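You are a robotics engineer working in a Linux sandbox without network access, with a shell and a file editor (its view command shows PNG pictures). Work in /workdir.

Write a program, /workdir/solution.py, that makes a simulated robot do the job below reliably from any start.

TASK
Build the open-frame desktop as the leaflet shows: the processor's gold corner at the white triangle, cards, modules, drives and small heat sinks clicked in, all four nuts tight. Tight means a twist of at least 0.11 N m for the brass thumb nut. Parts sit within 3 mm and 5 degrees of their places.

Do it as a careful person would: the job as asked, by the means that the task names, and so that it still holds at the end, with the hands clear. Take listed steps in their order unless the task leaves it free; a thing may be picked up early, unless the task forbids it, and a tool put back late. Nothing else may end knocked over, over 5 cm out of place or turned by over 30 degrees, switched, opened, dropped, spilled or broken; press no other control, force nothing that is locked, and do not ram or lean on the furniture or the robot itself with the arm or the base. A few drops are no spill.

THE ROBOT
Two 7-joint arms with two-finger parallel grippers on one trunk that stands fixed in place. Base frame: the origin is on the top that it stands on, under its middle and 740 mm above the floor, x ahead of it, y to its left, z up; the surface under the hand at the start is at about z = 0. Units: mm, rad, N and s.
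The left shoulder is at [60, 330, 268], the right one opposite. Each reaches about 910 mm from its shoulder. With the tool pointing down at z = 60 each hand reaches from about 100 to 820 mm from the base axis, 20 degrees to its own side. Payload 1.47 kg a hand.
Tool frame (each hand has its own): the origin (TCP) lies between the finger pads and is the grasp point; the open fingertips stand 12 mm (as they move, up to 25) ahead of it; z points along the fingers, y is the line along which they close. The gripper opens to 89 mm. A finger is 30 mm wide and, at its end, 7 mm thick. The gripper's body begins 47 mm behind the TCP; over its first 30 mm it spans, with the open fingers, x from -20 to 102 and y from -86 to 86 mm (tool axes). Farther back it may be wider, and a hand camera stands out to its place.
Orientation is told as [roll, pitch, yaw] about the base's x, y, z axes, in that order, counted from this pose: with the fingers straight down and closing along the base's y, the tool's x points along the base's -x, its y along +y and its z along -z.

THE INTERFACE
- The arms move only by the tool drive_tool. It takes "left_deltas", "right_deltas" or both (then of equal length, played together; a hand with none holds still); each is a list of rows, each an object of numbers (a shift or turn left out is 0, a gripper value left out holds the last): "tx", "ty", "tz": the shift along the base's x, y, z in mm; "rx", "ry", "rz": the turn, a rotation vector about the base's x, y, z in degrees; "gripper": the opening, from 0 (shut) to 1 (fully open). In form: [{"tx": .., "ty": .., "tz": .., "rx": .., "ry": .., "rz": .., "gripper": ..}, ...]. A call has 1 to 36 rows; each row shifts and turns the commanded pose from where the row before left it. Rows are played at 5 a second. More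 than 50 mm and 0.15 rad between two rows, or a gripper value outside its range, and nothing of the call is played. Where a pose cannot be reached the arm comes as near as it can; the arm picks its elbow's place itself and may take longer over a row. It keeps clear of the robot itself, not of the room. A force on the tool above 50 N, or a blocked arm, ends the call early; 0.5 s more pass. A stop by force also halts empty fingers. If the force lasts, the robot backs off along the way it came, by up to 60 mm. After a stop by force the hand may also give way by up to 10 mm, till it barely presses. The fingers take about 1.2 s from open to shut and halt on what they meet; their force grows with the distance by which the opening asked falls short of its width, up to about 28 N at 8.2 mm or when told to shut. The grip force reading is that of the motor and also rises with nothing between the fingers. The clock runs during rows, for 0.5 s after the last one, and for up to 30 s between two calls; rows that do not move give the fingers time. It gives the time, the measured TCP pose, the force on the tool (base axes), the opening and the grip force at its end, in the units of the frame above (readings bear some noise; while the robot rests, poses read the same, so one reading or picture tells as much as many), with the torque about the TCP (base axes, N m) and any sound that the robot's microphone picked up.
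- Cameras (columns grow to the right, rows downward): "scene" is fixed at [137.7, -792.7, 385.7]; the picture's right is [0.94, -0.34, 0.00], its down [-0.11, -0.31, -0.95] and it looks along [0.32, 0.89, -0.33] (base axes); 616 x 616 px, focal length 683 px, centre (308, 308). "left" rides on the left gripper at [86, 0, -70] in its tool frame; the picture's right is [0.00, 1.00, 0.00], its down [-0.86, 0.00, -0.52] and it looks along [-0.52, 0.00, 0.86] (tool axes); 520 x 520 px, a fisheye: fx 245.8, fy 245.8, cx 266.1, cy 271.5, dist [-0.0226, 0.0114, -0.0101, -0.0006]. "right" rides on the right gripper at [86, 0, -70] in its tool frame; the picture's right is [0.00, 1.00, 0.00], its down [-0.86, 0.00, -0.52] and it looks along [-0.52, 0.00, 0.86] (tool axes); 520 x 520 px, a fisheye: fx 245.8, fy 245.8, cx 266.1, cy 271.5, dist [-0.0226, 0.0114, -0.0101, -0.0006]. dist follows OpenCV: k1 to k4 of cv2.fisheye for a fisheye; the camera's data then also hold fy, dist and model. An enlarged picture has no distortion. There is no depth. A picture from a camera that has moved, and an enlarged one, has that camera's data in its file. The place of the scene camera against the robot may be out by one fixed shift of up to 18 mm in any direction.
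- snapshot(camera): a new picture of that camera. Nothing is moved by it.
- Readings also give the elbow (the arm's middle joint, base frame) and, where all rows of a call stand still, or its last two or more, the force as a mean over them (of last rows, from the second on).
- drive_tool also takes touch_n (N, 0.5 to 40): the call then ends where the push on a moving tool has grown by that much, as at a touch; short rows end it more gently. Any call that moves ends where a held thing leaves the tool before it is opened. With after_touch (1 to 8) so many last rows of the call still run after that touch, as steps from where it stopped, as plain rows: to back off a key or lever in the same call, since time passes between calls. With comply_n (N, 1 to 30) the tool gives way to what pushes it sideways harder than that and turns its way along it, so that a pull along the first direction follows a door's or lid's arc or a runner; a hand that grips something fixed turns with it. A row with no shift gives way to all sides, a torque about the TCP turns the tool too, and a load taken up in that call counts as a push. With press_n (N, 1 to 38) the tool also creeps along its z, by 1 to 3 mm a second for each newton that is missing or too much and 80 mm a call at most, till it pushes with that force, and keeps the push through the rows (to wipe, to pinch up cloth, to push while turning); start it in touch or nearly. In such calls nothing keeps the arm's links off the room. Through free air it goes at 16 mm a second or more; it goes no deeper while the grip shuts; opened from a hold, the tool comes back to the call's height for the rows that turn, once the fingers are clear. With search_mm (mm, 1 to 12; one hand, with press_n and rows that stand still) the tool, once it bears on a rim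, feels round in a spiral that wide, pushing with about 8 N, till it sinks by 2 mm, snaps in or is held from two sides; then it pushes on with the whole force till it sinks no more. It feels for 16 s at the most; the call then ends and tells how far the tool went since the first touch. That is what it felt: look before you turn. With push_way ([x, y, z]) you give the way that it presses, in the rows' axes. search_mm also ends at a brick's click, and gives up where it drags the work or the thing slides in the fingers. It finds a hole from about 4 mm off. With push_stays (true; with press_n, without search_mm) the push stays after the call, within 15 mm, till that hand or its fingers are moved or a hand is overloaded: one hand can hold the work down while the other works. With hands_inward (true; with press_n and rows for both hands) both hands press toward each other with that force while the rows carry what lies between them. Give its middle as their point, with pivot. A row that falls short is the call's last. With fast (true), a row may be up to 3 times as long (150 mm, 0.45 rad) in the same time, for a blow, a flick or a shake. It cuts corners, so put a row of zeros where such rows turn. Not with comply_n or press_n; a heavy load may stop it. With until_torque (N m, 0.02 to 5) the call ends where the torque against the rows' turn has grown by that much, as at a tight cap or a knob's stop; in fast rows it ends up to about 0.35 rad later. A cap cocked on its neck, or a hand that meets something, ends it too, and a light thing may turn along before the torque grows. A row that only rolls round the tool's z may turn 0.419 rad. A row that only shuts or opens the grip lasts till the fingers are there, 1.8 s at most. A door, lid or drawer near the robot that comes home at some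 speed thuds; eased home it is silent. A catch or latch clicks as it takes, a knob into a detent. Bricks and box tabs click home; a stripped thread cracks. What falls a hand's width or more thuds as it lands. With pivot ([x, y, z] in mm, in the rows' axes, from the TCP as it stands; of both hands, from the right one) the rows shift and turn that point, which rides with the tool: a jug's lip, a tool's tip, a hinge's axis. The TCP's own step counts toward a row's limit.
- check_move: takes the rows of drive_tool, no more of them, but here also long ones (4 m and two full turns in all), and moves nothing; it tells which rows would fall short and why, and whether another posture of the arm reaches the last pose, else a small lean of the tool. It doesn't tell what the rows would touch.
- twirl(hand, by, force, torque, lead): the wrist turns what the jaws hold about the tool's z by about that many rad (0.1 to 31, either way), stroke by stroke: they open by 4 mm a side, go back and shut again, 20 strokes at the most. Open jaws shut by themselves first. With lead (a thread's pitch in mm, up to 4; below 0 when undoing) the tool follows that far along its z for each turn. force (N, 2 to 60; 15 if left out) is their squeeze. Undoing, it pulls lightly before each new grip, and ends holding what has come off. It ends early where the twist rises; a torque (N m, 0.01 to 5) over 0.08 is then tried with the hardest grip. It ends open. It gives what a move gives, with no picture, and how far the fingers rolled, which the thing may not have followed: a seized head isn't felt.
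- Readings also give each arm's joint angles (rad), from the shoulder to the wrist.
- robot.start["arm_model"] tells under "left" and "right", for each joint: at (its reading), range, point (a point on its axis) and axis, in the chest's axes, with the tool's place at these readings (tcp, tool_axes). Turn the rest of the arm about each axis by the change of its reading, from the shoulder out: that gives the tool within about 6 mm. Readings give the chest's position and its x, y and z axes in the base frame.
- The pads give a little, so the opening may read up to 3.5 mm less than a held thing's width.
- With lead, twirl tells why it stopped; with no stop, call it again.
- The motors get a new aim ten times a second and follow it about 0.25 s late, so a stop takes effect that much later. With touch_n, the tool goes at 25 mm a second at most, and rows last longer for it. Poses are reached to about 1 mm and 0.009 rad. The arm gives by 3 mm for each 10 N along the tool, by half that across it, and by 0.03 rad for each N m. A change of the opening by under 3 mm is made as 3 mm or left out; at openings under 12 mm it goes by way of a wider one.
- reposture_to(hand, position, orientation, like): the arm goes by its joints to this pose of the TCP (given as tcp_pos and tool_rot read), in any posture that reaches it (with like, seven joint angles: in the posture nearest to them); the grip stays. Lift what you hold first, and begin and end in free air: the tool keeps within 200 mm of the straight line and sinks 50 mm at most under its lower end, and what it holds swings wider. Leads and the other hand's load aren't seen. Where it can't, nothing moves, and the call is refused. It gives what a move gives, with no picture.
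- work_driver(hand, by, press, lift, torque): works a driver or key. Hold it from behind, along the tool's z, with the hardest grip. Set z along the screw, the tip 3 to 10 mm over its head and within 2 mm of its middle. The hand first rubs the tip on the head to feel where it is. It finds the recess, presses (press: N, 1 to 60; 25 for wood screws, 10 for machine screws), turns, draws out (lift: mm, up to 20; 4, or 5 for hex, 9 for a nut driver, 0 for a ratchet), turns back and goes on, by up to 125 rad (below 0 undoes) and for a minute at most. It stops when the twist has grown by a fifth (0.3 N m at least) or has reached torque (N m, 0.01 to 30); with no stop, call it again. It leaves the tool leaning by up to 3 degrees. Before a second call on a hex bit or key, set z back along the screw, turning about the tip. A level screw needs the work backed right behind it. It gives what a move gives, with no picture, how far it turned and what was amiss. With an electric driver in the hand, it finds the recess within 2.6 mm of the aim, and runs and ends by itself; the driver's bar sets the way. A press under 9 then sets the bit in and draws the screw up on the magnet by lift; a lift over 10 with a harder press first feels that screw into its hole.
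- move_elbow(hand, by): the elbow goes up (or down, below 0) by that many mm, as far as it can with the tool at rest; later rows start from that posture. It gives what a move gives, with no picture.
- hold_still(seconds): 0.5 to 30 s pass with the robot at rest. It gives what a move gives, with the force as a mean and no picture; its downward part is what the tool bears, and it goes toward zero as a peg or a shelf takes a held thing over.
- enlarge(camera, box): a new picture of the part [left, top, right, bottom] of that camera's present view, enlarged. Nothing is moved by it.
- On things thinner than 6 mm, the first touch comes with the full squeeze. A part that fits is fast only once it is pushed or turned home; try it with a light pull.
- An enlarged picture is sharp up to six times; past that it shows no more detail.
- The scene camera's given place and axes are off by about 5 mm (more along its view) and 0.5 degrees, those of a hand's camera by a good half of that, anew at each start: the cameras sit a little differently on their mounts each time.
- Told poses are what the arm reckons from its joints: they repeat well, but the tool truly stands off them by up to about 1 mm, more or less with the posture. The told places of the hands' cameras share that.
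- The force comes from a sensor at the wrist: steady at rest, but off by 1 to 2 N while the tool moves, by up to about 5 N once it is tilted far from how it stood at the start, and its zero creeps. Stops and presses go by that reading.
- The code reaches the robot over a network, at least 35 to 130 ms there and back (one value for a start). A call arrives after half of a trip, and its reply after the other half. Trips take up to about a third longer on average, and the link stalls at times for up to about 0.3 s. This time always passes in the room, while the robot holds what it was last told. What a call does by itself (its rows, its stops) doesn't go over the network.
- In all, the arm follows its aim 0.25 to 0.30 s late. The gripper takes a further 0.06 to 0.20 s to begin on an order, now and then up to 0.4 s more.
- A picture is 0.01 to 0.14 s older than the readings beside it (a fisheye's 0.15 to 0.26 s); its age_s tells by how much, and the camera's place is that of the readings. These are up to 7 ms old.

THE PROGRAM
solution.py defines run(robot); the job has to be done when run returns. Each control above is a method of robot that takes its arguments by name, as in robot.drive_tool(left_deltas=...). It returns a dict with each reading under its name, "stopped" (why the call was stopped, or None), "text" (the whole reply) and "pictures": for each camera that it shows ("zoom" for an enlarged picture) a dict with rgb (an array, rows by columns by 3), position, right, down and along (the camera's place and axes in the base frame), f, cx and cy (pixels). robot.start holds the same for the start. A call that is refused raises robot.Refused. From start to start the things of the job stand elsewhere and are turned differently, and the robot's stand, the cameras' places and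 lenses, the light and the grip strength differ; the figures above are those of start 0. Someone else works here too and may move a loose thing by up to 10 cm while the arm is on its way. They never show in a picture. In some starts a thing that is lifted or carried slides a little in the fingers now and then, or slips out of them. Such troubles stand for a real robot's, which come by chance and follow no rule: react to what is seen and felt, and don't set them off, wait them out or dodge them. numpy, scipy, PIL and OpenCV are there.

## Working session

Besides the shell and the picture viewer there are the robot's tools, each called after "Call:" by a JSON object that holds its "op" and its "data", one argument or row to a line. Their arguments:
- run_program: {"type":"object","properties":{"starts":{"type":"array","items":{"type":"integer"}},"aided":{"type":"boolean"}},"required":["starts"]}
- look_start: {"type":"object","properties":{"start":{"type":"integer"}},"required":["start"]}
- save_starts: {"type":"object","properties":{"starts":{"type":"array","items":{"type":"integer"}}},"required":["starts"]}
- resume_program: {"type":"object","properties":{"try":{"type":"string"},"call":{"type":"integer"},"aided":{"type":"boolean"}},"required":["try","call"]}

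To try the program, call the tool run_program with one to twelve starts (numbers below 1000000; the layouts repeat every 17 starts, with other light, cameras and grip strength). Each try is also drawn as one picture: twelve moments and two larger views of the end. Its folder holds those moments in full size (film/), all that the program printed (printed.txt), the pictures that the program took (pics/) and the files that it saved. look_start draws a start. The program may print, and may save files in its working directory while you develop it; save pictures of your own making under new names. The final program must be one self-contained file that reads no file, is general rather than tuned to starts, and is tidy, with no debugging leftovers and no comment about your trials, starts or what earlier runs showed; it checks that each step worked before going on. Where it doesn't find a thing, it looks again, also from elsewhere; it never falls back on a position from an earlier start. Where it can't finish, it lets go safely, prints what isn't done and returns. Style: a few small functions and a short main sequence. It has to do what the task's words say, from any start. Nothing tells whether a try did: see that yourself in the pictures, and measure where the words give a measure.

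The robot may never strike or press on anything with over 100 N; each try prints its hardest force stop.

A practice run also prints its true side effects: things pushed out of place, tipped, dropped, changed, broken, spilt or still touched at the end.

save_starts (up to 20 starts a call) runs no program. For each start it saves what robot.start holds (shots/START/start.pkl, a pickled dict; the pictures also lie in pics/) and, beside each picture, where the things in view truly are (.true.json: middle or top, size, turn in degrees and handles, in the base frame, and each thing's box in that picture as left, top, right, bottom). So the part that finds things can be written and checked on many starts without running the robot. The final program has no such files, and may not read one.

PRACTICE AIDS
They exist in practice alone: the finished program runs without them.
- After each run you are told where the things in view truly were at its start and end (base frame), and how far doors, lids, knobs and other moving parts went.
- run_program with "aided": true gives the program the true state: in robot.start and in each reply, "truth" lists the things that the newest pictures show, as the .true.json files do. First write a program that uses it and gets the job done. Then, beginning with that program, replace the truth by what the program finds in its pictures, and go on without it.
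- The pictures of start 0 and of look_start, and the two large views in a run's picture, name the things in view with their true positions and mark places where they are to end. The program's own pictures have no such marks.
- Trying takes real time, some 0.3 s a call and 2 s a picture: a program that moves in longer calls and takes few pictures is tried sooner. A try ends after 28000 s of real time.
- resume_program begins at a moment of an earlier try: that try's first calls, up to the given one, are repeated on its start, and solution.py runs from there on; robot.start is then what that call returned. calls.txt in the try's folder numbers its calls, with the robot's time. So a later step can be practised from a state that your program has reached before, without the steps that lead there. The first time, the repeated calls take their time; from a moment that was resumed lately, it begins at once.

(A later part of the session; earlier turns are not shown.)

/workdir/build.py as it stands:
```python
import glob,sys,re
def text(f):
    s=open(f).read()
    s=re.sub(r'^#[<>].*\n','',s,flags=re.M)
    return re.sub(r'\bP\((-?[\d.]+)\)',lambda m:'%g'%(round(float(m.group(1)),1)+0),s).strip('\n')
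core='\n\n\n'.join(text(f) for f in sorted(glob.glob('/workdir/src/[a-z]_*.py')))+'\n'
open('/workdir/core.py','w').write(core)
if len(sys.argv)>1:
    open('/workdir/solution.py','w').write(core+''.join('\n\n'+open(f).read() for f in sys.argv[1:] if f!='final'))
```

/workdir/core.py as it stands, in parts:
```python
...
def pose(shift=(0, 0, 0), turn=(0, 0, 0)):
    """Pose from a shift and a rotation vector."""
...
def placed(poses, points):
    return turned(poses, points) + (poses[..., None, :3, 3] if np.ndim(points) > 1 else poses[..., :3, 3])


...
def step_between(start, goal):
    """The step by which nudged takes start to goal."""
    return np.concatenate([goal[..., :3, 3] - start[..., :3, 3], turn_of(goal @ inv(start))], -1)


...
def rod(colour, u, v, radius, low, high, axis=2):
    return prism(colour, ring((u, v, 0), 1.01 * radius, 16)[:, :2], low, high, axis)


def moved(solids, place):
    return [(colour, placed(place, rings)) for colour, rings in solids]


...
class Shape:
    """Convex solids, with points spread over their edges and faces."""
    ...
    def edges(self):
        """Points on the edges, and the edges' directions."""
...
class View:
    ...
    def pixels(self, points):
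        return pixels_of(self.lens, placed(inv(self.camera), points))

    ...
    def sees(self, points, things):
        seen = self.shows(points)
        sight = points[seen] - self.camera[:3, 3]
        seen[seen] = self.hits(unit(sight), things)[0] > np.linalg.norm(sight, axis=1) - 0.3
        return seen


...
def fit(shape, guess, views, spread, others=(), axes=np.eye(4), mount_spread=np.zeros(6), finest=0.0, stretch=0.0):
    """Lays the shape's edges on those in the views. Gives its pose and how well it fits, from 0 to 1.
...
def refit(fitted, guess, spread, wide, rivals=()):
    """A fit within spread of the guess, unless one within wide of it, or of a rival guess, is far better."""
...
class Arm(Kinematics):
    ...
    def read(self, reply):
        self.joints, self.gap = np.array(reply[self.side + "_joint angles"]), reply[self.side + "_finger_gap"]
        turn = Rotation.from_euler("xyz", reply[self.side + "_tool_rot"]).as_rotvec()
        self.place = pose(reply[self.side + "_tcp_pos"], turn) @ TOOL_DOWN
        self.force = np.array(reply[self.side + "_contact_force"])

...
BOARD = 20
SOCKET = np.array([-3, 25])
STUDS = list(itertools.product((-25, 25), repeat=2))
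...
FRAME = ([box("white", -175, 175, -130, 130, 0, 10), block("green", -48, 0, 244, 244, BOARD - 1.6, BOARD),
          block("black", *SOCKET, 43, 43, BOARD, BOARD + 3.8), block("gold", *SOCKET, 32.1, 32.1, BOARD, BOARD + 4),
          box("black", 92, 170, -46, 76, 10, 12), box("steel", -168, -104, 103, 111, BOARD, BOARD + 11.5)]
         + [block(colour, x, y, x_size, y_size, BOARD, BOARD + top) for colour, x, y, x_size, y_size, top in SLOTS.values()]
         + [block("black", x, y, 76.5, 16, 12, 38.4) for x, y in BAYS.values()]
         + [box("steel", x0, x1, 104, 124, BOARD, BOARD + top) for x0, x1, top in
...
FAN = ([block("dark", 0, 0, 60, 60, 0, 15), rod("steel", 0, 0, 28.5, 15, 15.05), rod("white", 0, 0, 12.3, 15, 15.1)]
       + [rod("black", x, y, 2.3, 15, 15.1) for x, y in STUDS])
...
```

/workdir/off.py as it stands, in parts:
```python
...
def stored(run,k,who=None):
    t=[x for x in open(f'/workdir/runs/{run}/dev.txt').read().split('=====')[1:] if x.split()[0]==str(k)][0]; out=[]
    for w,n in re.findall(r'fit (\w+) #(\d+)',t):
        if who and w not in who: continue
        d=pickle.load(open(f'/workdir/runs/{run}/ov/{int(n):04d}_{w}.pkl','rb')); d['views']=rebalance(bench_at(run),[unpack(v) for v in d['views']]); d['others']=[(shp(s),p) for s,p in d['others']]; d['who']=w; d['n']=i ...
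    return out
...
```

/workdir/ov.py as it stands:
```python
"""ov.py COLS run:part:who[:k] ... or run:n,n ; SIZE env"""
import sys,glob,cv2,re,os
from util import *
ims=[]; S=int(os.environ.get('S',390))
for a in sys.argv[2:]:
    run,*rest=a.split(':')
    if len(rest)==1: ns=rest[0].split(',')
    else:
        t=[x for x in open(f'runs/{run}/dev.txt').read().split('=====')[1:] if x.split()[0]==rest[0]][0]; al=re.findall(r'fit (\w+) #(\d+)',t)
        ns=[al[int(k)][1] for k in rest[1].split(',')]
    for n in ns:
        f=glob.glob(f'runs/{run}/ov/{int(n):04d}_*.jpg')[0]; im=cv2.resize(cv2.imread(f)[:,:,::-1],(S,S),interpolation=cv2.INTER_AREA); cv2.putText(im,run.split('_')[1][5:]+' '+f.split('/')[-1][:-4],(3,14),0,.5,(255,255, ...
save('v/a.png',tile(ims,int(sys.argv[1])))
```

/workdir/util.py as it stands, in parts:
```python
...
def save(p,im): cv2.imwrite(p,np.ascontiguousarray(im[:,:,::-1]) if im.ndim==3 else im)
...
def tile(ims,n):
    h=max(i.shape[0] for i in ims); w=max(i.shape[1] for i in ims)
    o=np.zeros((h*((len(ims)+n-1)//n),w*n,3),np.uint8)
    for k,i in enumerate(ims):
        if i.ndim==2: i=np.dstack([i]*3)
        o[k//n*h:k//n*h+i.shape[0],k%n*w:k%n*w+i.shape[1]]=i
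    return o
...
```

```bash
cd /workdir; python3 lg.py 023_start52 5 -v | grep -vE "twirl|TEXT fing|2[0-9]x.*rz: 1" | cut -c1-250 | head -100
```

```text
## 023_start52
 5 thumb nut
STATE 5 call 871 real 2474
search thumb nut r22 q0.88 at [112.8,-77.6,5.6] up [0.0,0.0,1.0] err  (2.0s)
choose thumb nut right [(17.6,[0.0,0.0,30.0],[0.0,0.0,-1.0],1.1)] (3.1s)
  878 t1611 drive r 1x{gripper: 0.29} {} -> [253.3,-87.4,121.2] F [-0.1,0.3,-0.4] g 25.9 
  fit take #881 q0.64 d [0.5,0.72,-0.04] [0.1,-0.1,-0.5] f1482 err 
  882 t1617 drive r 2x{tx: 0.45,ty: 0.64,tz: -20.04,rx: 0.06,ry: -0.06,rz: -0.52} {} -> [112.9,-76.6,75.0] F [0.0,0.2,-0.3] g 25.9 
  883 t1620 drive r 12x{tx: 0.08,tz: -45.0} {touch_n: 5} -> [112.7,-77.2,30.4] F [-0.1,0.2,-0.2] g 25.9 
  884 t1622 drive r 1x{gripper: 0.0} {} -> [113.5,-76.7,30.8] F [-0.1,0.3,-0.2] g 17.9 
  885 t1623 drive r 5x{tx: 0.19,ty: 0.22,tz: 22.79,rx: -0.04,ry: 0.1} {touch_n: np.float64(14.6)} -> [113.4,-77.1,53.8] F [-0.1,0.4,-0.9] g 17.9 
  886 t1625 drive r 3x{tz: 38.0} {} -> [113.2,-76.7,92.6] F [-0.1,0.4,-0.8] g 17.9 
  fit check_hold #888 q0.43 d [0.48,-0.51,0.98] [0.0,1.6,0.0] f1214 err 
choose thumb nut right [(18.9,[1.0,0.0,31.0],[-0.01,-0.02,-1.0],0.0)] (0.2s)
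  fit check_hold #891 q0.52 d [-0.03,0.14,-0.21] [0.1,0.6,0.0] f1234 err 
  fit check_frame #893 q0.27 d [0.55,-0.78,-0.99] [-0.1,0.0,-0.1] f879 err 
  894 t1635 drive r 7x{tx: 0.6,ty: -0.38,tz: -33.23,rx: -0.61,ry: 0.25,rz: -0.08} {touch_n: 4} -> [382.0,273.4,118.7] F [0.2,0.5,-0.3] g 17.9 
  fit check_hold #896 q0.46 d [-0.06,0.4,-0.21] [0.1,0.0,0.0] f1232 err 
  fit check_frame #898 q0.31 d [-0.04,-0.31,-0.42] [0.0,0.0,0.0] f762 err 
  899 t1640 drive r 4x{tx: -0.37,ty: -0.07,tz: -5.62,ry: -0.08} {touch_n: 4} -> [382.0,273.5,112.8] F [0.0,0.1,-0.4] g 17.9 
HEIGHT feel [-0.1,-0.1,12.2]
  900 t1641 drive r 9x{tz: -20.17} {touch_n: 4} -> [382.5,273.8,110.2] F [0.1,0.2,0.3] g 17.9 {'stopped': ' touch'}
HEIGHT feel [-0.4,0.4,9.6]
  901 t1651 drive r 5x{} {press_n: 10,push_way: [0,0,-1],search_mm: 2.5} -> [387.8,265.0,104.9] F [-0.4,0.1,1.3] g 17.9 {'stopped': ' it sank and bears again,or is held from two sides; th','
     TEXT right joints allow a turn about the tool's z of: [3.316,-3.316] | the right tool went since the first touch: [5.2,-9.2,-5.3] | head pan,tilt: [0.311,1.148] | stopped in row 5 (right han
HEIGHT feel [7.9,5.5,4.3]
  902 t1652 drive r 6x{tz: -12.27} {touch_n: 4} -> [388.0,265.3,104.9] F [0.1,0.6,0.5] g 17.9 {'stopped': ' touch'}
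HEIGHT feel [7.5,5.8,4.3]
  903 t1670 drive r 5x{} {press_n: 10,push_way: [0,0,-1],search_mm: 2.5} -> [392.8,261.6,100.3] F [-1.8,-2.3,7.2] g 17.6 {'the right tool went since the first touch': [4.3,-4.2,-4.5]}
     TEXT right joints allow a turn about the tool's z of: [3.316,-3.316] | the right tool went since the first touch: [4.3,-4.2,-4.5] | head pan,tilt: [0.311,1.148]
HEIGHT set_ [11.5,10.7,-0.3]
  904 t1671 drive r 1x{gripper: 0.29} {} -> [393.3,261.1,99.6] F [2.0,-0.9,-1.4] g 25.6 
  905 t1673 drive r 4x{tx: 1.75,ty: 1.26,tz: 64.26,rx: -0.06,ry: -0.1} {} -> [394.0,262.2,158.9] F [0.1,0.1,-0.9] g 25.9 
  906 t1674 drive r 1x{gripper: 0.29} {} -> [394.2,262.2,159.3] F [0.1,0.0,-0.6] g 25.9 
  fit check_frame #909 q0.30 d [-0.03,0.12,-0.39] [0.0,0.0,0.0] f844 err 
  910 t1679 drive r 11x{tx: 0.05,ty: 0.14,tz: -36.9,rx: 0.23,ry: 0.07,rz: 74.95} {touch_n: 5} -> [381.8,272.9,101.0] F [0.1,0.1,-0.3] g 25.9 
     TEXT head pan,tilt: [0.311,1.148] | fingers rolled: 2.618 | strokes: 2
     TEXT head pan,tilt: [0.311,1.148] | fingers rolled: 2.618 | strokes: 2
     TEXT head pan,tilt: [0.311,1.148] | fingers rolled: 2.618 | strokes: 2
     TEXT head pan,tilt: [0.311,1.148] | fingers rolled: 2.618 | strokes: 2
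     TEXT head pan,tilt: [0.311,1.148] | fingers rolled: 2.618 | strokes: 2
     TEXT head pan,tilt: [0.311,1.148] | fingers rolled: 2.618 | strokes: 4
     TEXT head pan,tilt: [0.311,1.148] | fingers rolled: 2.618 | strokes: 2
     TEXT head pan,tilt: [0.311,1.148] | fingers rolled: 2.618 | strokes: 2
     TEXT head pan,tilt: [0.311,1.148] | fingers rolled: 2.618 | strokes: 2
     TEXT head pan,tilt: [0.311,1.148] | fingers rolled: 2.618 | strokes: 2
     TEXT head pan,tilt: [0.311,1.148] | fingers rolled: 2.618 | strokes: 2
     TEXT head pan,tilt: [0.311,1.148] | fingers rolled: 2.618 | strokes: 2
     TEXT head pan,tilt: [0.311,1.148] | fingers rolled: 2.618 | strokes: 2
     TEXT head pan,tilt: [0.311,1.148] | fingers rolled: 2.618 | strokes: 2
     TEXT head pan,tilt: [0.311,1.148] | fingers rolled: 2.618 | strokes: 2
     TEXT head pan,tilt: [0.311,1.148] | fingers rolled: 2.618 | strokes: 2
     TEXT head pan,tilt: [0.311,1.148] | fingers rolled: 2.618 | strokes: 2
     TEXT head pan,tilt: [0.311,1.148] | fingers rolled: 2.618 | strokes: 2
     TEXT head pan,tilt: [0.311,1.148] | fingers rolled: 2.618 | strokes: 2
     TEXT head pan,tilt: [0.311,1.148] | fingers rolled: 2.618 | strokes: 2
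     TEXT head pan,tilt: [0.311,1.148] | fingers rolled: 2.618 | strokes: 2
     TEXT head pan,tilt: [0.311,1.148] | fingers rolled: 2.618 | strokes: 2
     TEXT head pan,tilt: [0.311,1.148] | fingers rolled: 2.618 | strokes: 2
     TEXT head pan,tilt: [0.311,1.148] | fingers rolled: 2.618 | strokes: 2
     TEXT head pan,tilt: [0.311,1.148] | fingers rolled: 2.618 | strokes: 2
  960 t2029 drive r 1x{gripper: 0.29} {} -> [377.5,275.7,99.4] F [0.0,0.2,-0.5] g 25.9 
  961 t2030 drive r 4x{tx: 0.67,ty: 0.22,tz: 65.0} {} -> [377.7,275.6,163.4] F [0.1,0.1,-0.7] g 25.9 
screw_down SCREWED False after 65.5 (358.0s)
SAY thumb nut: the thumb nut is not home
  965 t2038 drive l 1x{gripper: 1.0} {} -> [139.6,479.2,304.8] F [-1.7,-0.6,0.1] g 88.8 
  994 t2073 drive r 1x{gripper: 1.0} {} -> [146.0,-162.8,311.0] F [-0.2,0.4,-0.3] g 88.8 
follow frame [-1.4,1.7,0.4,0.0,-0.1,0.1]
follow parts rack [0.0,0.0,0.0,0.0,0.0,0.0]
follow card rack [0.2,0.2,0.0,0.0,0.0,0.0]
STATE s1011 call 1011 real 2973
  truth []
search thumb nut r600 q0.55 at [345.6,279.9,27.4] up [-0.98,0.2,-0.03] err  (14.8s)
STATE s1021 call 1021 real 3006
  truth []
search thumb nut r22 q0.51 at [345.6,279.7,30.6] up [-0.94,-0.35,-0.05] err  (14.4s)
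choose thumb nut left [(17.6,[-22.0,-13.0,7.0],[0.87,0.5,0.0],1.7),(17.6,[17.0,10.0,14.0],[0.0,0.0,-1.0],7.4)] (27.2s)
  1022 t2148 drive l 1x{gripper: 0.29} {} -> [403.3,330.7,191.7] F [-1.4,-0.5,0.0] g 25.6 
  fit take #1025 q0.36 d [0.72,0.15,-0.17] [0.0,-0.1,-0.1] f1478 err 
  1026 t2153 drive l 2x{tx: 0.61,ty: -3.2,tz: -19.89,rx: -0.03,ry: -0.07,rz: -0.06} {} -> [344.6,292.1,99.7] F [-1.7,-0.7,-0.1] g 25.6 
  1027 t2156 drive l 12x{tx: -0.06,ty: -7.67,tz: -44.34} {touch_n: 5} -> [345.2,284.7,56.2] F [-1.8,-0.5,-0.2] g 25.6 
  1028 t2158 drive l 1x{gripper: 0.0} {} -> [345.1,284.6,56.0] F [-1.8,-0.6,-0.2] g 16.8 
  1029 t2159 drive l 5x{tx: 0.12,tz: 22.26,rx: 0.15,rz: -0.06} {touch_n: 14.5} -> [345.5,284.9,78.4] F [-1.6,-0.6,0.0] g 16.8 
  1030 t2160 drive l 3x{tz: 38.0} {} -> [345.1,285.1,116.3] F [-1.7,-0.5,-0.3] g 16.8 
  fit check_hold #1032 q0.34 d [0.06,0.02,0.05] [0.0,-0.2,-0.1] f1338 err 
choose thumb nut left [(17.8,[-23.0,-13.0,7.0],[0.87,0.5,0.0],0.0),(17.6,[17.0,10.0,6.0],[0.0,0.0,-1.0],5.6)] (2.0s)
  fit check_hold #1036 q0.46 d [0.04,0.32,0.12] [-0.1,0.7,-0.2] f1333 err 
  1037 t2172 drive r 1x{gripper: 0.29} {} -> [307.7,-329.8,620.7] F [0.0,-0.3,-0.7] g 25.6 
  fit take #1040 q0.60 d [-0.06,-0.4,0.42] [-3.2,-1.6,-2.3] f1457 err 
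  1041 t2177 drive r 2x{tx: -8.01,ty: 16.23,tz: -3.99,rx: -2.76,ry: -1.39,rz: -1.84} {} -> [258.4,-197.4,142.0] F [-0.1,-0.4,-0.5] g 25.6 
  1042 t2180 drive r 12x{tx: -14.98,ty: 38.24,tz: -18.38} {touch_n: 5} -> [244.2,-159.4,124.6] F [0.0,-0.4,-0.5] g 25.6 
  1043 t2181 drive r 1x{gripper: 0.0} {} -> [244.8,-160.0,123.8] F [1.1,-2.5,-0.4] g 0.0 
  1044 t2182 drive r 1x{gripper: 0.29} {} -> [244.3,-158.7,124.9] F [-0.2,-0.4,-0.7] g 25.9 
  1045 t2184 drive r 4x{tx: 22.55,ty: -54.42,tz: 27.28,rx: 0.15,ry: 0.02,rz: 0.22} {} -> [266.5,-214.2,151.8] F [-0.2,-0.3,-0.6] g 25.9 
take TROUBLE the fingers missed the thumb nut
SAY thumb nut: the fingers missed the thumb nut
  fit check_hold #1047 q0.43 d [0.32,0.16,0.64] [0.0,0.5,0.4] f1365 err 
choose thumb nut left [(17.8,[-23.0,-14.0,8.0],[0.86,0.51,-0.05],0.0),(17.6,[17.0,10.0,14.0],[0.0,0.0,-1.0],5.6)] (3.4s)
  fit check_hold #1052 q0.45 d [-0.14,0.11,-0.5] [0.0,1.4,-0.2] f1369 err 
  1053 t2198 drive r 1x{gripper: 0.29} {} -> [307.4,-329.4,620.7] F [0.1,-0.2,-0.5] g 25.9 
```

```bash
cd /workdir; python3 lg.py 023_start52 5 -v | grep -vE "TEXT head|2[0-9]x.*rz: 1" | awk '/^  11[0-9][0-9]|^  12[0-9][0-9]/{f=1} f' | cut -c1-250 | head -75
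```

```text
  1101 t2268 drive r 1x{gripper: 1.0} {} -> [146.3,-162.3,311.1] F [0.2,-0.1,-0.6] g 88.8 
follow frame [-0.7,-0.1,0.3,0.0,0.0,0.0]
follow parts rack [-0.2,0.1,0.0,0.0,0.0,0.0]
follow card rack [-0.1,0.1,0.1,0.0,0.0,0.0]
STATE s1118 call 1118 real 3205
  truth []
search thumb nut r600 q0.59 at [343.0,-61.2,8.4] up [0.98,0.19,-0.02] err  (14.0s)
STATE s1127 call 1127 real 3235
  truth []
search thumb nut r22 q0.80 at [342.7,-60.9,8.9] up [-0.83,0.55,0.0] err  (7.2s)
choose thumb nut left [(17.6,[-20.0,11.0,23.0],[0.43,-0.25,-0.87],4.3)] (24.5s)
  1129 t2337 drive l 1x{gripper: 0.29} {} -> [307.8,330.3,620.9] F [-1.2,-1.0,-0.5] g 25.9 
  fit take #1132 q0.56 d [0.36,0.3,0.06] [-1.2,0.9,-0.1] f1485 err 
  1133 t2343 drive l 2x{tx: -10.17,ty: -12.0,tz: -11.37,rx: -1.19,ry: 0.89,rz: -0.13} {} -> [380.7,-17.8,52.2] F [-1.4,-0.4,-0.2] g 25.9 
  1134 t2346 drive l 12x{tx: -25.88,ty: -29.95,tz: -21.4} {touch_n: 5} -> [354.8,-48.2,30.6] F [-1.3,-0.6,-0.4] g 25.9 
  1135 t2348 drive l 1x{gripper: 0.0} {} -> [354.7,-48.3,30.7] F [-1.6,-0.5,0.0] g 17.6 
  1136 t2349 drive l 5x{tx: -0.47,ty: -0.5,tz: 21.43,rx: 0.18,ry: 0.04,rz: -0.11} {touch_n: np.float64(14.7)} -> [355.1,-48.1,52.3] F [-1.3,-0.6,-0.5] g 17.6 
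  1137 t2350 drive l 3x{tz: 38.0} {} -> [353.9,-48.0,90.2] F [-1.2,-0.8,-0.7] g 17.6 
  fit check_hold #1139 q0.47 d [0.06,0.01,-0.06] [-0.1,-0.4,0.1] f1410 err 
choose thumb nut left [(18.6,[-19.0,11.0,22.0],[0.43,-0.25,-0.87],0.0)] (0.3s)
1140 reposture_to REFUSED it found no way there; nothing moved
  fit check_hold #1144 q0.42 d [0.11,0.3,0.22] [0.1,-0.4,0.0] f1408 err 
  fit check_frame #1146 q0.27 d [0.53,-1.94,-0.88] [0.0,0.0,0.0] f970 err 
  1147 t2364 drive l 7x{tx: 0.3,ty: -2.24,tz: -32.46,rx: 0.39,ry: 0.2,rz: 0.11} {touch_n: 4} -> [368.9,291.3,108.5] F [-1.5,-1.0,-0.9] g 17.6 
  fit check_hold #1149 q0.41 d [0.1,0.14,0.07] [0.0,0.2,0.1] f1412 err 
  fit check_frame #1151 q0.24 d [1.02,-1.11,-1.12] [-0.1,-0.1,0.0] f925 err 
  1152 t2369 drive l 4x{tx: 0.8,ty: -1.12,tz: -6.14,rx: -0.22,ry: -0.16,rz: 0.06} {touch_n: 4} -> [369.8,289.9,102.4] F [-1.3,-0.8,-0.8] g 17.6 
HEIGHT feel [0.4,0.2,12.0]
  1153 t2370 drive l 9x{tz: -19.96} {touch_n: 4} -> [370.1,289.9,100.7] F [-1.6,-0.5,0.2] g 17.6 {'stopped': ' touch'}
HEIGHT feel [0.4,0.5,10.3]
  1154 t2380 drive l 5x{} {press_n: 10,push_way: [0,0,-1],search_mm: 2.5} -> [367.7,282.9,93.5] F [-1.7,-1.2,1.7] g 17.6 {'stopped': ' it sank and bears again,or is held from two sides; th',
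     TEXT left joints allow a turn about the tool's z of: [5.76,-1.92] | the left tool went since the first touch: [-2.8,-7.0,-7.2] | head pan,tilt: [0.311,1.148] | stopped in row 5 (left hand): 
HEIGHT feel [8.4,-2.1,3.9]
  1155 t2381 drive l 5x{tz: -11.89} {touch_n: 4} -> [367.6,282.9,93.4] F [-1.2,-1.3,0.7] g 17.6 {'stopped': ' touch'}
HEIGHT feel [8.4,-2.2,3.7]
  1156 t2387 drive l 5x{} {press_n: 10,push_way: [0,0,-1],search_mm: 2.5} -> [368.0,282.7,93.9] F [-1.6,0.3,1.3] g 17.6 {'stopped': ' it sank and bears again,or is held from two sides; th','
     TEXT left joints allow a turn about the tool's z of: [5.585,-1.92] | the left tool went since the first touch: [0.3,-0.3,0.7] | head pan,tilt: [0.311,1.148] | stopped in row 5 (left hand): i
HEIGHT set_ [8.6,-2.0,4.1]
  1157 t2388 drive l 1x{gripper: 0.29} {} -> [368.0,282.7,93.8] F [-1.1,-0.4,-0.7] g 25.6 
  1158 t2390 drive l 4x{tx: -15.56,ty: 29.58,tz: 55.65,rx: -0.04,ry: 0.09,rz: -0.06} {} -> [351.8,312.5,148.4] F [-1.2,-0.8,-0.6] g 25.6 
  1159 t2391 drive l 1x{gripper: 0.29} {} -> [352.1,312.4,148.3] F [-1.2,-0.8,-0.6] g 25.6 
  fit check_frame #1162 q0.33 d [-1.33,6.61,-0.38] [0.3,0.0,0.0] f1041 err 
  1163 t2398 drive l 11x{tx: -1.34,ty: 6.21,tz: -36.73,rx: 0.37,ry: -0.17,rz: 75.05} {touch_n: 5} -> [381.3,277.1,104.3] F [-0.9,-1.1,0.3] g 25.6 {'stopped': ' the force on the tool changed b
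  1164 t2399 drive l 1x{gripper: 0.29} {} -> [381.3,277.0,104.4] F [-1.1,-1.1,0.1] g 25.6 
  1165 t2401 drive l 4x{tx: -0.41,ty: -0.38,tz: 65.1,rx: 0.06,ry: 0.1,rz: -0.11} {} -> [380.4,276.4,169.9] F [-1.3,-0.7,-0.6] g 25.6 
screw_down SCREWED False after 0.0 (10.4s)
SAY thumb nut: the thumb nut is not home
  1167 t2404 drive l 1x{gripper: 1.0} {} -> [139.5,479.7,304.7] F [-1.3,-0.5,-0.3] g 88.8 
follow frame [-0.2,-3.3,0.7,0.2,0.0,-0.1]
follow parts rack [0.1,-0.1,0.0,0.0,0.0,0.0]
follow card rack [-0.2,-0.1,0.1,0.0,0.0,0.0]
STATE s1212 call 1212 real 3406
  truth []
search thumb nut r600 q0.76 at [353.3,263.1,23.1] up [0.0,0.02,1.0] err  (21.5s)
STATE s1222 call 1222 real 3445
  truth []
search thumb nut r22 q0.66 at [353.1,263.1,27.8] up [-0.01,0.03,-1.0] err  (6.8s)
choose thumb nut left [(17.6,[-2.0,4.0,-22.0],[-0.13,0.22,0.97],3.0),(17.6,[0.0,0.0,33.0],[0.0,0.0,-1.0],8.8)] (11.4s)
  1223 t2500 drive l 1x{gripper: 0.29} {} -> [454.4,360.4,139.0] F [-1.1,-0.6,-0.6] g 25.6 
  fit take #1226 q0.00 d [0.0,0.0,0.0] [0.0,0.0,0.0] f1460 err 
take TROUBLE the thumb nut is no longer where it was
SAY thumb nut: the thumb nut is no longer where it was
  1228 t2509 drive l 1x{gripper: 1.0} {} -> [139.8,479.6,304.7] F [-1.2,-0.6,-0.9] g 88.8 
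follow frame [-0.1,-0.1,0.5,0.0,0.0,0.0]
follow parts rack [0.1,0.0,0.1,0.0,0.0,0.0]
follow card rack [0.2,0.2,0.0,0.0,0.0,0.0]
STATE s1273 call 1273 real 3528
  truth []
search thumb nut r600 q0.49 at [353.3,263.1,23.6] up [0.02,-0.01,1.0] err  (17.7s)
STATE s1283 call 1283 real 3564
  truth []
search thumb nut r22 q0.55 at [353.4,263.2,27.5] up [-0.02,0.01,-1.0] err  (7.3s)
choose thumb nut left [(17.6,[8.0,-4.0,-22.0],[0.22,-0.13,0.97],3.8),(17.6,[0.0,0.0,33.0],[0.0,0.0,-1.0],8.8)] (9.4s)
  1284 t2604 drive l 1x{gripper: 0.29} {} -> [379.0,233.0,201.4] F [-1.1,-0.5,-0.6] g 25.6 
  fit take #1287 q0.00 d [0.0,0.0,0.0] [0.0,0.0,0.0] f1455 err 
```

```bash
cd /workdir; S=500 python3 ov.py 3 023_start59:655,669,873 023_start52:898,1151,1162 2>&1 | tail -3; ls runs/023_start59/ov | sed -n '50,70p'
```

```text
    f=glob.glob(f'runs/{run}/ov/{int(n):04d}_*.jpg')[0]; im=cv2.resize(cv2.imread(f)[:,:,::-1],(S,S),interpolation=cv2.INTER_AREA); cv2.putText(im,run.split('_')[1][5:]+' '+f.split('/')[-1][:-4],(3,14),0,.5,(255,255,0)); ims.append(im)
      ~~~~~~~~~~~~~~~~~~~~~~~~~~~~~~~~~~~~~~~~~~~~~~^^^
IndexError: list index out of range
0401_check_frame.pkl
0425_take.jpg
0425_take.pkl
0432_check_hold.jpg
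0432_check_hold.pkl
0435_check_hold.jpg
0435_check_hold.pkl
0437_check_frame.jpg
0437_check_frame.pkl
0440_check_hold.jpg
0440_check_hold.pkl
0442_check_frame.jpg
0442_check_frame.pkl
0453_is_seated.jpg
0453_is_seated.pkl
0468_take.jpg
0468_take.pkl
0475_check_hold.jpg
0475_check_hold.pkl
0478_check_hold.jpg
0478_check_hold.pkl
```

```bash
cd /workdir; grep -E "fit check_frame #(8[6-9][0-9])" runs/023_start59/dev.txt; S=500 python3 ov.py 3 023_start59:655,669,$(grep -oE "check_frame #8[6-9][0-9]" runs/023_start59/dev.txt | head -1 | cut -d'#' -f2) 023_start52:898,1151,1162
```

```text
  fit check_frame #874 q0.56 d [-0.85, -0.83, 0.13] [0.0, 0.1, 0.0] f906 err 
```

View /workdir/v/a.png

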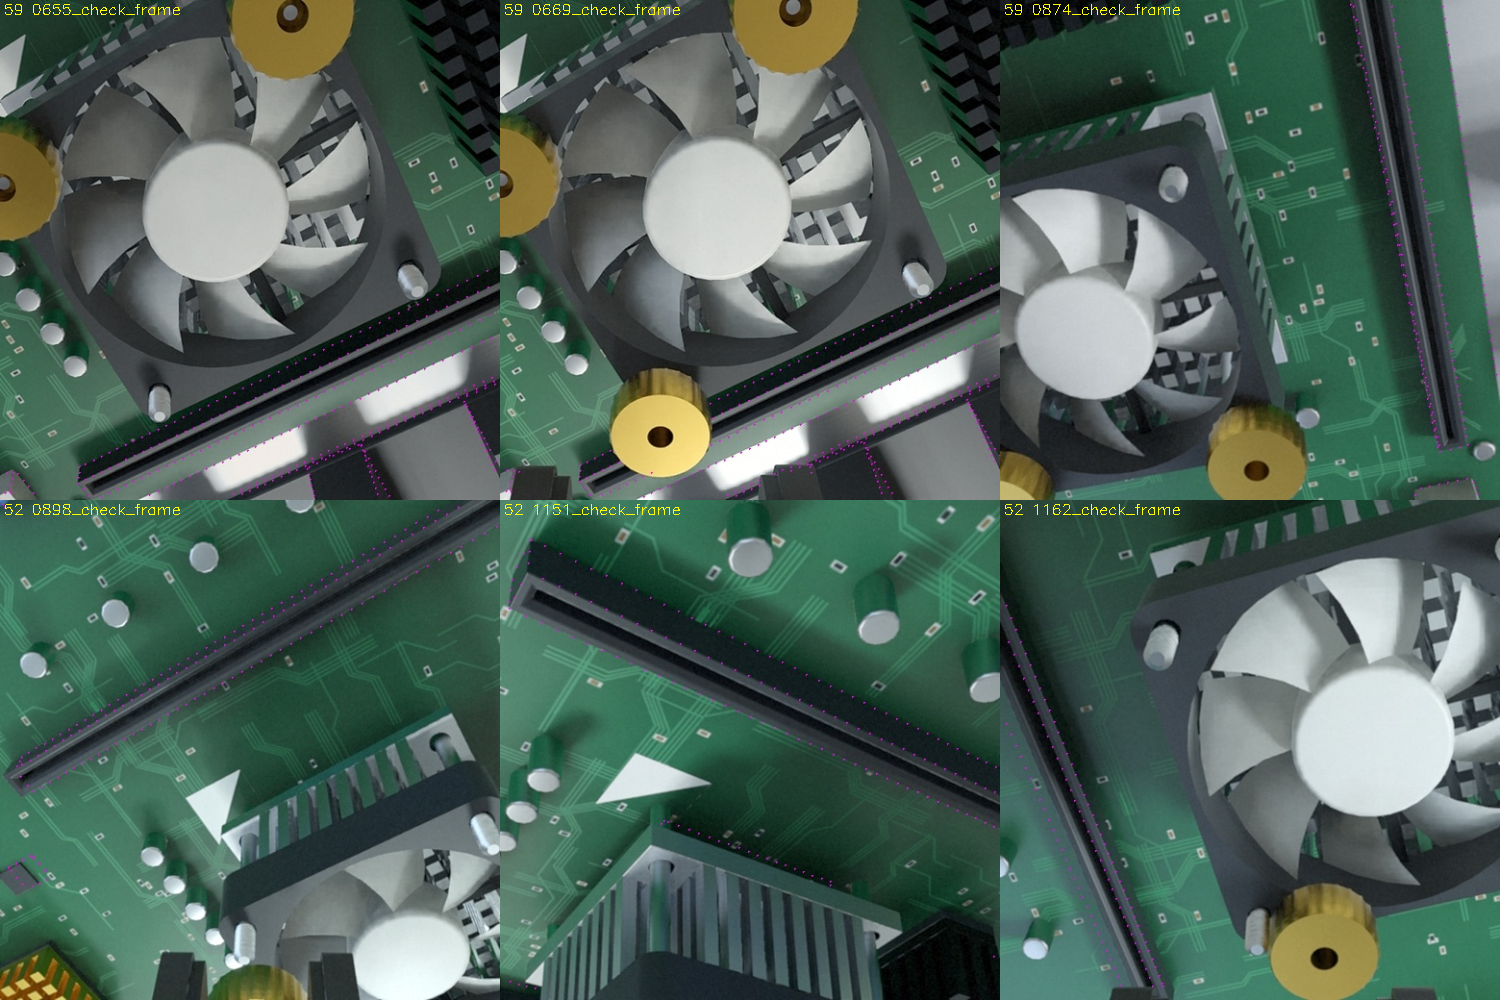

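```bash
cd /workdir; export OMP_NUM_THREADS=1 OPENBLAS_NUM_THREADS=1; python3 build.py; cat > t26.py <<'E'
from off import *
import re,sys
fanseat=pose((*SOCKET,BOARD+36))
def studs(r,top,c='grey'): return [rod(c,x,y,r,BOARD,top) for x,y in SOCKET+STUDS]
FAN2=[s for s in FAN[:3]]
models={'frame':Shape(FRAME),'fan':Shape(FRAME+moved(FAN2,fanseat)),'both':Shape(FRAME+moved(FAN2,fanseat)+studs(1.9,80))}
R={k:[] for k in models}
for s in (54,55,56,57,58,59,60,61,62):
    run=f'023_start{s}'
    for k in (5,6,7,8):
        t=[x for x in open(f'runs/{run}/dev.txt').read().split('=====')[1:] if x.split()[0]==str(k)][0].split('screw_down')[0]
        tw=np.array([eval(m) for m in re.findall(r'twirl.*?-> (\[.*?\])',t)]); true=tw[1:,:2].mean(0)
        line=[]
        for d in stored(run,k,['check_frame'])[:3]:
            for name,S in models.items():
                others=[(sh,p) for sh,p in d['others'] if name=='frame' or abs(sh.high[2]-15.1)>.01]
                f=lambda g,l: fit(S,g,d['views'],np.array(l),others)
                pl,q=refit(f,d['guess'],[1.2,1.2,.6,.003,.003,.005],[4,4,.6,.003,.003,.02])
                e=placed(pl,np.r_[SOCKET+STUDS[k-5],78])[:2]-true; R[name].append([*e,q,k])
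    print(s,flush=True)
for name,r in R.items():
    r=np.array(r); e=np.hypot(r[:,0],r[:,1]); print(name,'mean',r[:,:2].mean(0).round(2),'rms %.2f p90 %.2f max %.2f q %.2f qmin %.2f'%(np.sqrt((e**2).mean()),np.percentile(e,90),e.max(),r[:,2].mean(),r[:,2].min()),[e[r[:,3]==k].mean().round(2) for k in (5,6,7,8)])
E
time python3 t26.py
```

```text
54
55
56
57
58
59
60
61
62
frame mean [ 0.39 -0.06] rms 1.53 p90 2.56 max 4.57 q 0.29 qmin 0.10 [np.float64(0.97), np.float64(1.65), np.float64(1.38), np.float64(0.67)]
fan mean [0.68 0.09] rms 1.47 p90 2.03 max 4.00 q 0.27 qmin 0.11 [np.float64(0.84), np.float64(1.5), np.float64(1.52), np.float64(0.8)]
both mean [0.69 0.15] rms 1.49 p90 2.09 max 4.01 q 0.26 qmin 0.11 [np.float64(0.87), np.float64(1.46), np.float64(1.57), np.float64(0.8)]
real	1m32.723s
user	1m30.997s
sys	0m0.186s
```

```bash
cd /workdir; export OMP_NUM_THREADS=1 OPENBLAS_NUM_THREADS=1; cat > t27.py <<'E'
from off import *
import re,sys
from util import *
fanseat=pose((*SOCKET,BOARD+36))
def studs(r,top,c='grey'): return [rod(c,x,y,r,BOARD,top) for x,y in SOCKET+STUDS]
S=Shape(FRAME+moved(FAN[:3],fanseat)+studs(1.9,80)); ims=[]
for s,k,j in ((59,7,0),(59,7,1),(55,7,1),(61,6,1),(62,5,1),(54,6,0)):
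    run=f'023_start{s}'; d=stored(run,k,['check_frame'])[j]
    others=[(sh,p) for sh,p in d['others'] if abs(sh.high[2]-15.1)>.01]
    f=lambda g,l: fit(S,g,d['views'],np.array(l),others)
    pl,q=refit(f,d['guess'],[1.2,1.2,.6,.003,.003,.005],[4,4,.6,.003,.003,.02]); v=d['views'][0]
    im=(255*(v.rgb/255)**.7).astype(np.uint8); p=placed(pl,S.edges[0]); p=p[v.sees(p,[(S,pl)]+others)]
    u=np.rint(v.pixels(p)).astype(int); im[u[:,1],u[:,0]]=im[u[:,1]+1,u[:,0]]=im[u[:,1],u[:,0]+1]=(255,0,255); ims.append(im); print(q,(step_between(np.eye(4),pl)*[1,1,1,57,57,57]).round(1))
save('v/a.png',tile(ims,3))
E
python3 t27.py
```

```text
0.2526340856282458 [ 3.743e+02  2.165e+02  5.000e-01 -6.000e-01 -1.000e-01 -9.280e+01]
0.23709386883062286 [374.5 217.5   0.5   0.5   0.9 -92.7]
0.19182161754545 [ 3.863e+02  1.166e+02  3.000e-01 -3.000e-01  0.000e+00 -9.050e+01]
0.3163884448657176 [298.9  90.5  -0.9  -0.    0.3  -3. ]
0.24878428993840696 [304.  192.9   0.5   0.4   0.6 -87.2]
0.2656172375656911 [ 3.802e+02  8.500e+01  1.900e+00 -3.000e-01 -1.000e-01 -8.870e+01]
```

View /workdir/v/a.png

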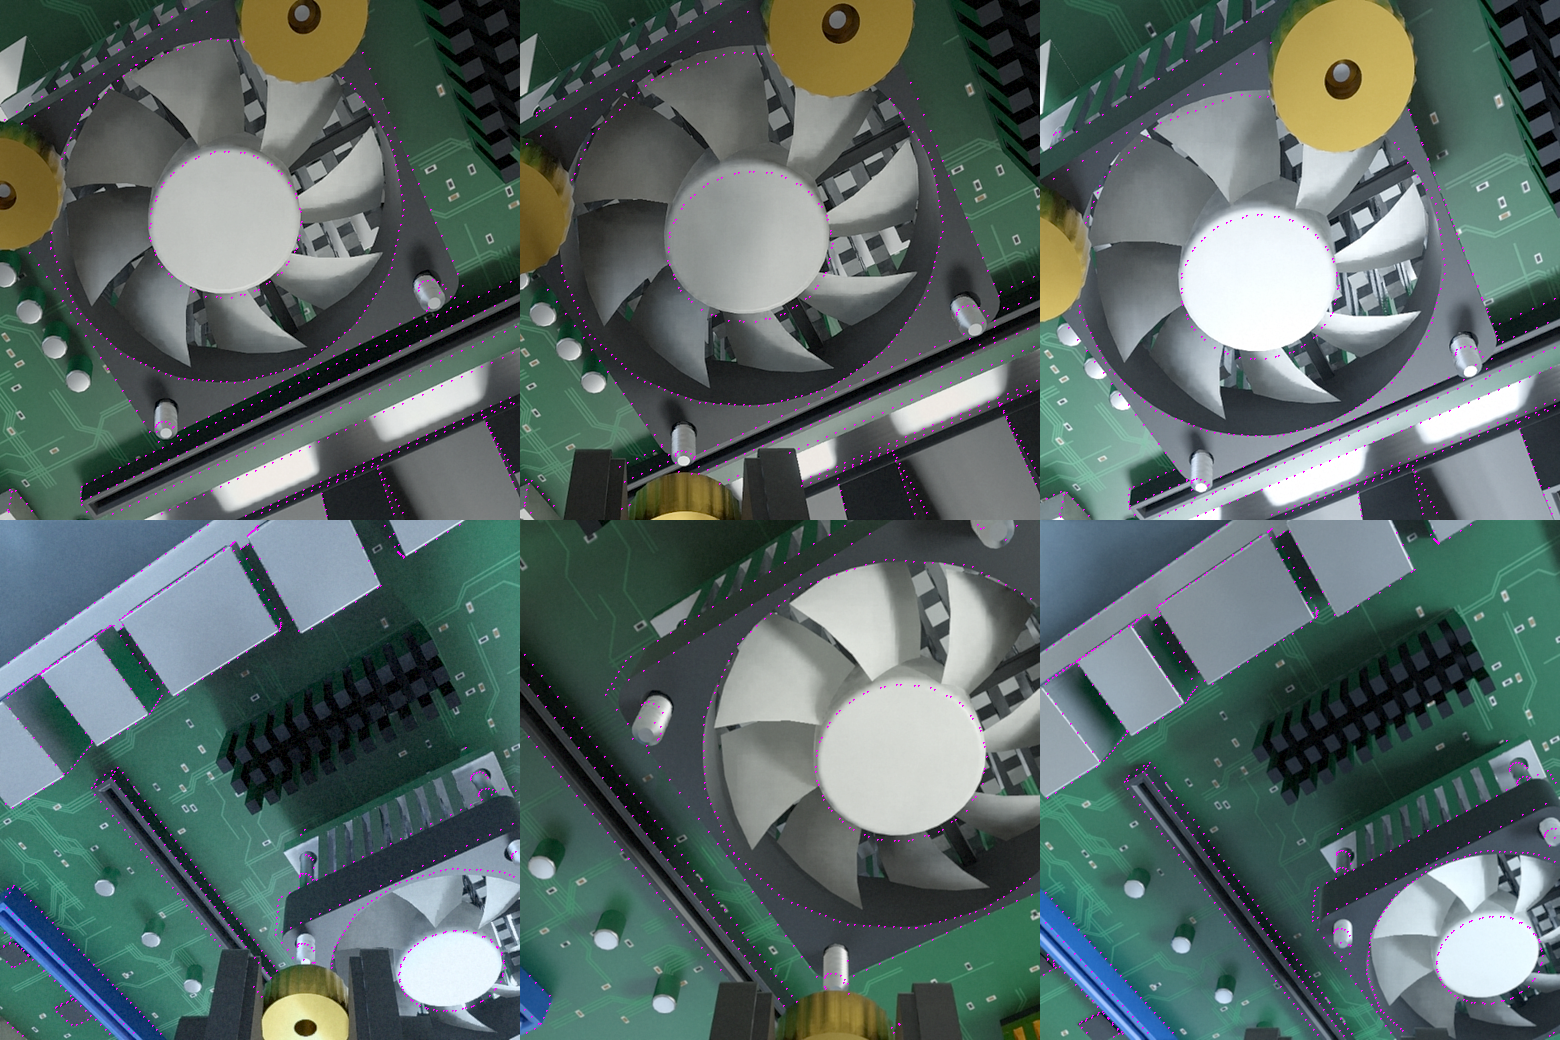

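```bash
cd /workdir; python3 lg.py 023 0 | grep -v '^##' | cut -c1-700; python3 lg.py 019 0 | grep -v '^##' | cut -c1-300;  python3 lg.py 018 0 | grep -v '^##' | cut -c1-300
```

```text
0 process @88 S22q.47e3 R[30.6] T.52:1.6 h.32:1.3 h.32:0.3 f.27:0.7 h.29:0.6 f.24:0.3 z7.0 z2.1 ~ z2.8 z2.7 % z2.1 z2.3 % z2.2 {slipped out} S600q.43e2 S22q.52e2 R[30.6] T.42:1.3 {fingers missed} S600q.28e2 S22q.60e2 L[30.6] T.43:0.3 {fingers missed} S600q.18e2 S22q.58e2 L[30.6] T.49:0.3 {fingers missed} S600q.24e34 S22q.60e2 R[30.6] T.50:0.7 {fingers missed} S600q.19e32 S22q.58e2 R[30.6] T.42:0.8 {fingers missed} S600q.17e25 S22q.54e2 L[30.6] T.45:0.8 {fingers missed} S600q.21e36 S22q.64e2 L[30.6] T.49:0.8 {fingers missed} S600q.22e38 S22q.57e2 R[30.6] T.49:0.5 {fingers missed} {RESULT False}
0 process @148 S22q.35e1 R[30.6] T.53:0.3 h.39:0.8 !168 t289 reptool; the commanded pose is now the measured one'} {slipped out} S600q.51e3 S22q.60e3 R[30.6] T.41:1.6 {fingers missed} S600q.33e3 S22q.66e3 L[30.6] T.50:0.4 {fingers missed} S600q.25e24 S22q.56e3 R[30.6] T.39:2.3 {fingers missed} S600q.32e20 S22q.63e3 L[30.6] T.49:0.6 {fingers missed} S600q.29e21 S22q.59e3 R[30.6] T.39:1.9 {fingers missed} S600q.20e28 S22q.59e3 L[30.6] T.49:0.9 {fingers missed} S600q.29e23 S22q.62e3 R[30.6] T.40:1.9 !643 t1150 drld thing left the tool; the commanded pose is no'} {fingers missed} S600q.26e23 S22q.60e2 L[30.6,37.5,30.6] T.50:0.1 {fingers missed} {RESULT False}
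0 process @88 S22q.56e1 R[30.6] T.52:0.9 h.35:0.4 h.32:0.9 f.30:0.6 h.34:0.4 f.24:0.6 z6.6 z0.2 s.44:0.6
0 process @90 S22q.52e2 L[30.6] T.55:1.1 h.34:1.4 h.31:0.9 f.26:1.1 h.32:0.4 f.21:0.2 z7.7 z1.0 s.40:0.1
0 process @88 S22q.54e2 L[30.6] T.34:1.8 h.41:1.2 h.35:0.7 f.24:1.7 h.36:0.3 f.20:0.3 z6.7 z1.2 z0.9 s.39:0.7
0 process @88 S22q.42e1 L[30.6] T.59:1.7 h.35:1.0 h.34:0.4 f.29:1.6 h.37:0.3 f.26:0.1 z6.6 z0.6 z0.4 s.45:0.7
0 process @88 S22q.58e2 R[30.6] T.57:0.6 h.40:1.7 h.33:0.7 f.32:0.9 h.36:0.1 f.26:0.4 z6.8 z0.6 s.45:1.0
0 process @89 S22q.55e2 R[30.6] T.59:0.3 h.07:0.8 h.13:1.1 f.41:0.6 h.19:7.0 z12.6 {has moved in fingers} h.15:1.2 h.08:1.7 T.54:10.1 {is no longer where it was} S600q.57e2 S22q.63e2 R[30.6] T.56:0.7 h.50:2.0 h.37:1.6 f.24:1.5 h.34:0.2 f.18:0.3 z6.4 z0.1 s.41:1.3
0 process @88 S22q.37e1 R[30.6] T.51:0.8 h.34:0.9 h.28:0.7 f.26:0.4 h.28:0.4 f.21:0.2 z7.1 z1.2 z1.3 s.38:0.1
0 process @86 S22q.51e2 R[30.6] T.52:1.4 {fingers missed} S22q.50e2 L[30.6] T.57:0.6 h.48:2.4 h.50:0.4 f.40:1.4 h.50:0.3 f.40:0.2 z6.8 z2.5 ~ z1.0 z0.9 s.56:7.1 {is not home} S600q.60e5 S22q.60e4 L[30.6] T.43:1.1 {fingers missed} S600q.36e3 S22q.57e4 R[30.6] T.51:3.1 {fingers missed} S600q.23e3 S22q.44e1 L[30.6,37.5,30.6] T.53:0.7 h.38:3.7 {slipped out} !356 t674 reptool; the commanded pose is now the measured one'} S600q.70e2 S22q.58e1 R[37.5,30.6] T.50:0.2 h.13:1.6 h.07:0.3 T.48:1.5 h.35:1.6 h.52:0.7 f.39:0.6 h.52:0.5 f.39:0.1 z7.6 z1.5 z1.6 s.47:0.6
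0 process @89 S22q.57e1 L[30.6] T.56:0.9 h.38:0.8 h.29:0.6 f.31:1.3 h.30:0.6 f.26:0.3 z7.2 z1.0 z0.7 s.43:0.6
0 process @89 S22q.45e1 R[30.6] T.52:1.2 **lift** {slipped out} S130q.51e0 S22q.61e0 R[30.6] T.53:0.3 h.37:0.7 <thud> !TEXT heard: e tool; the commanded pose is now the measured one {slipped out} S294q.70e171 S22q.49e161 {no grip gets  into its place} S130q.46e156 S22q.53e151 L[37.5,30.6] T.02:1.8 {
0 process @88 S22q.46e1 L[30.6] T.56:1.3 h.33:0.5 h.31:0.6 f.30:1.0 h.29:0.3 f.26:0.3 z7.0 z-0.1 z-0.3 s.42:0.5
0 process @90 S22q.39e1 R[30.6] T.54:0.3 h.39:0.8 **hover** {slipped out} S130q.52e168 S22q.41e166 {no grip gets  into its place} S130q.58e104 S22q.52e148 L[30.6] {there is no free way for left arm} S130q.43e2 S22q.61e1 R[30.6] T.37:0.9 {fingers missed} S130q.41e1 S22q.57e1 R[30.6] T.43:1.4 {fingers
0 process @88 S22q.53e1 L[30.6] T.53:1.5 h.37:0.9 <thud> !TEXT heard: e tool; the commanded pose is now the measured one **carry** {slipped out} S269q.60e283 S22q.75e267 {no grip gets  into its place} S130q.46e282 S22q.23e258 S200q.60e311 S22q.17e323 {no grip gets  into its place} S130q.35e249 S22q.
0 process @91 S22q.51e0 R[30.6] T.51:0.3 !105 t220 drild thing left the tool; the commanded pose is no'} {fingers missed} S22q.67e1 R[37.5,37.5,30.6] T.63:0.8 h.38:0.6 h.35:1.4 T.75:1.2 h.33:0.6 !R h.07:0.6 T.47:1.8 h.23:0.6 !R h.34:1.0 f.22:0.1 h.33:0.7 f.16:0.5 z7.2 z0.5 s.39:1.1
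0 process @101 S22q.43e1 L[30.6] T.53:2.4 h.39:1.0 h.34:0.8 f.26:1.5 h.32:0.3 f.23:0.4 z7.0 z0.5 z0.6 s.42:0.5
0 process @90 S22q.51e2 L[30.6] T.58:0.8 {sticks} S22q.52e2 L[30.6] T.57:1.1 h.37:1.7 h.36:0.5 f.28:0.8 h.32:0.4 f.24:0.2 z7.0 z1.8 ~ z1.4 z1.8 % z1.1 z1.3 z1.0 s.44:0.7
0 process @89 S22q.53e2 L[30.6] T.52:2.3 h.34:0.9 h.27:0.7 f.30:1.8 h.30:0.9 f.23:0.5 z6.7 z1.3 z0.3
0 process @90 S22q.50e2 R[30.6] T.56:1.0 h.37:1.9 h.31:0.2 f.27:0.9 h.32:0.5 f.23:0.2 z7.1 z1.6 ~ z1.1 z1.0
0 process @91 S22q.59e2 R[30.6] T.43:1.5 h.45:1.7 h.33:0.4 f.19:0.8 h.37:0.5 f.19:0.2 z6.7 z0.4
0 process @92 S22q.51e1 R[30.6] T.55:0.7 h.36:1.3 h.32:0.4 f.27:0.5 h.30:0.5 f.24:0.3 z6.8 z-0.7 z-0.8
0 process @102 S22q.46e1 R[30.6] T.51:0.5 h.30:1.1 h.39:1.1 f.26:0.3 h.36:0.3 f.24:0.2 z6.8 z0.0 z0.1
0 process @87 S22q.38e2 R[30.6] T.53:0.8 h.33:1.1 !106 t204 reptool; the commanded pose is now the measured one'}
```

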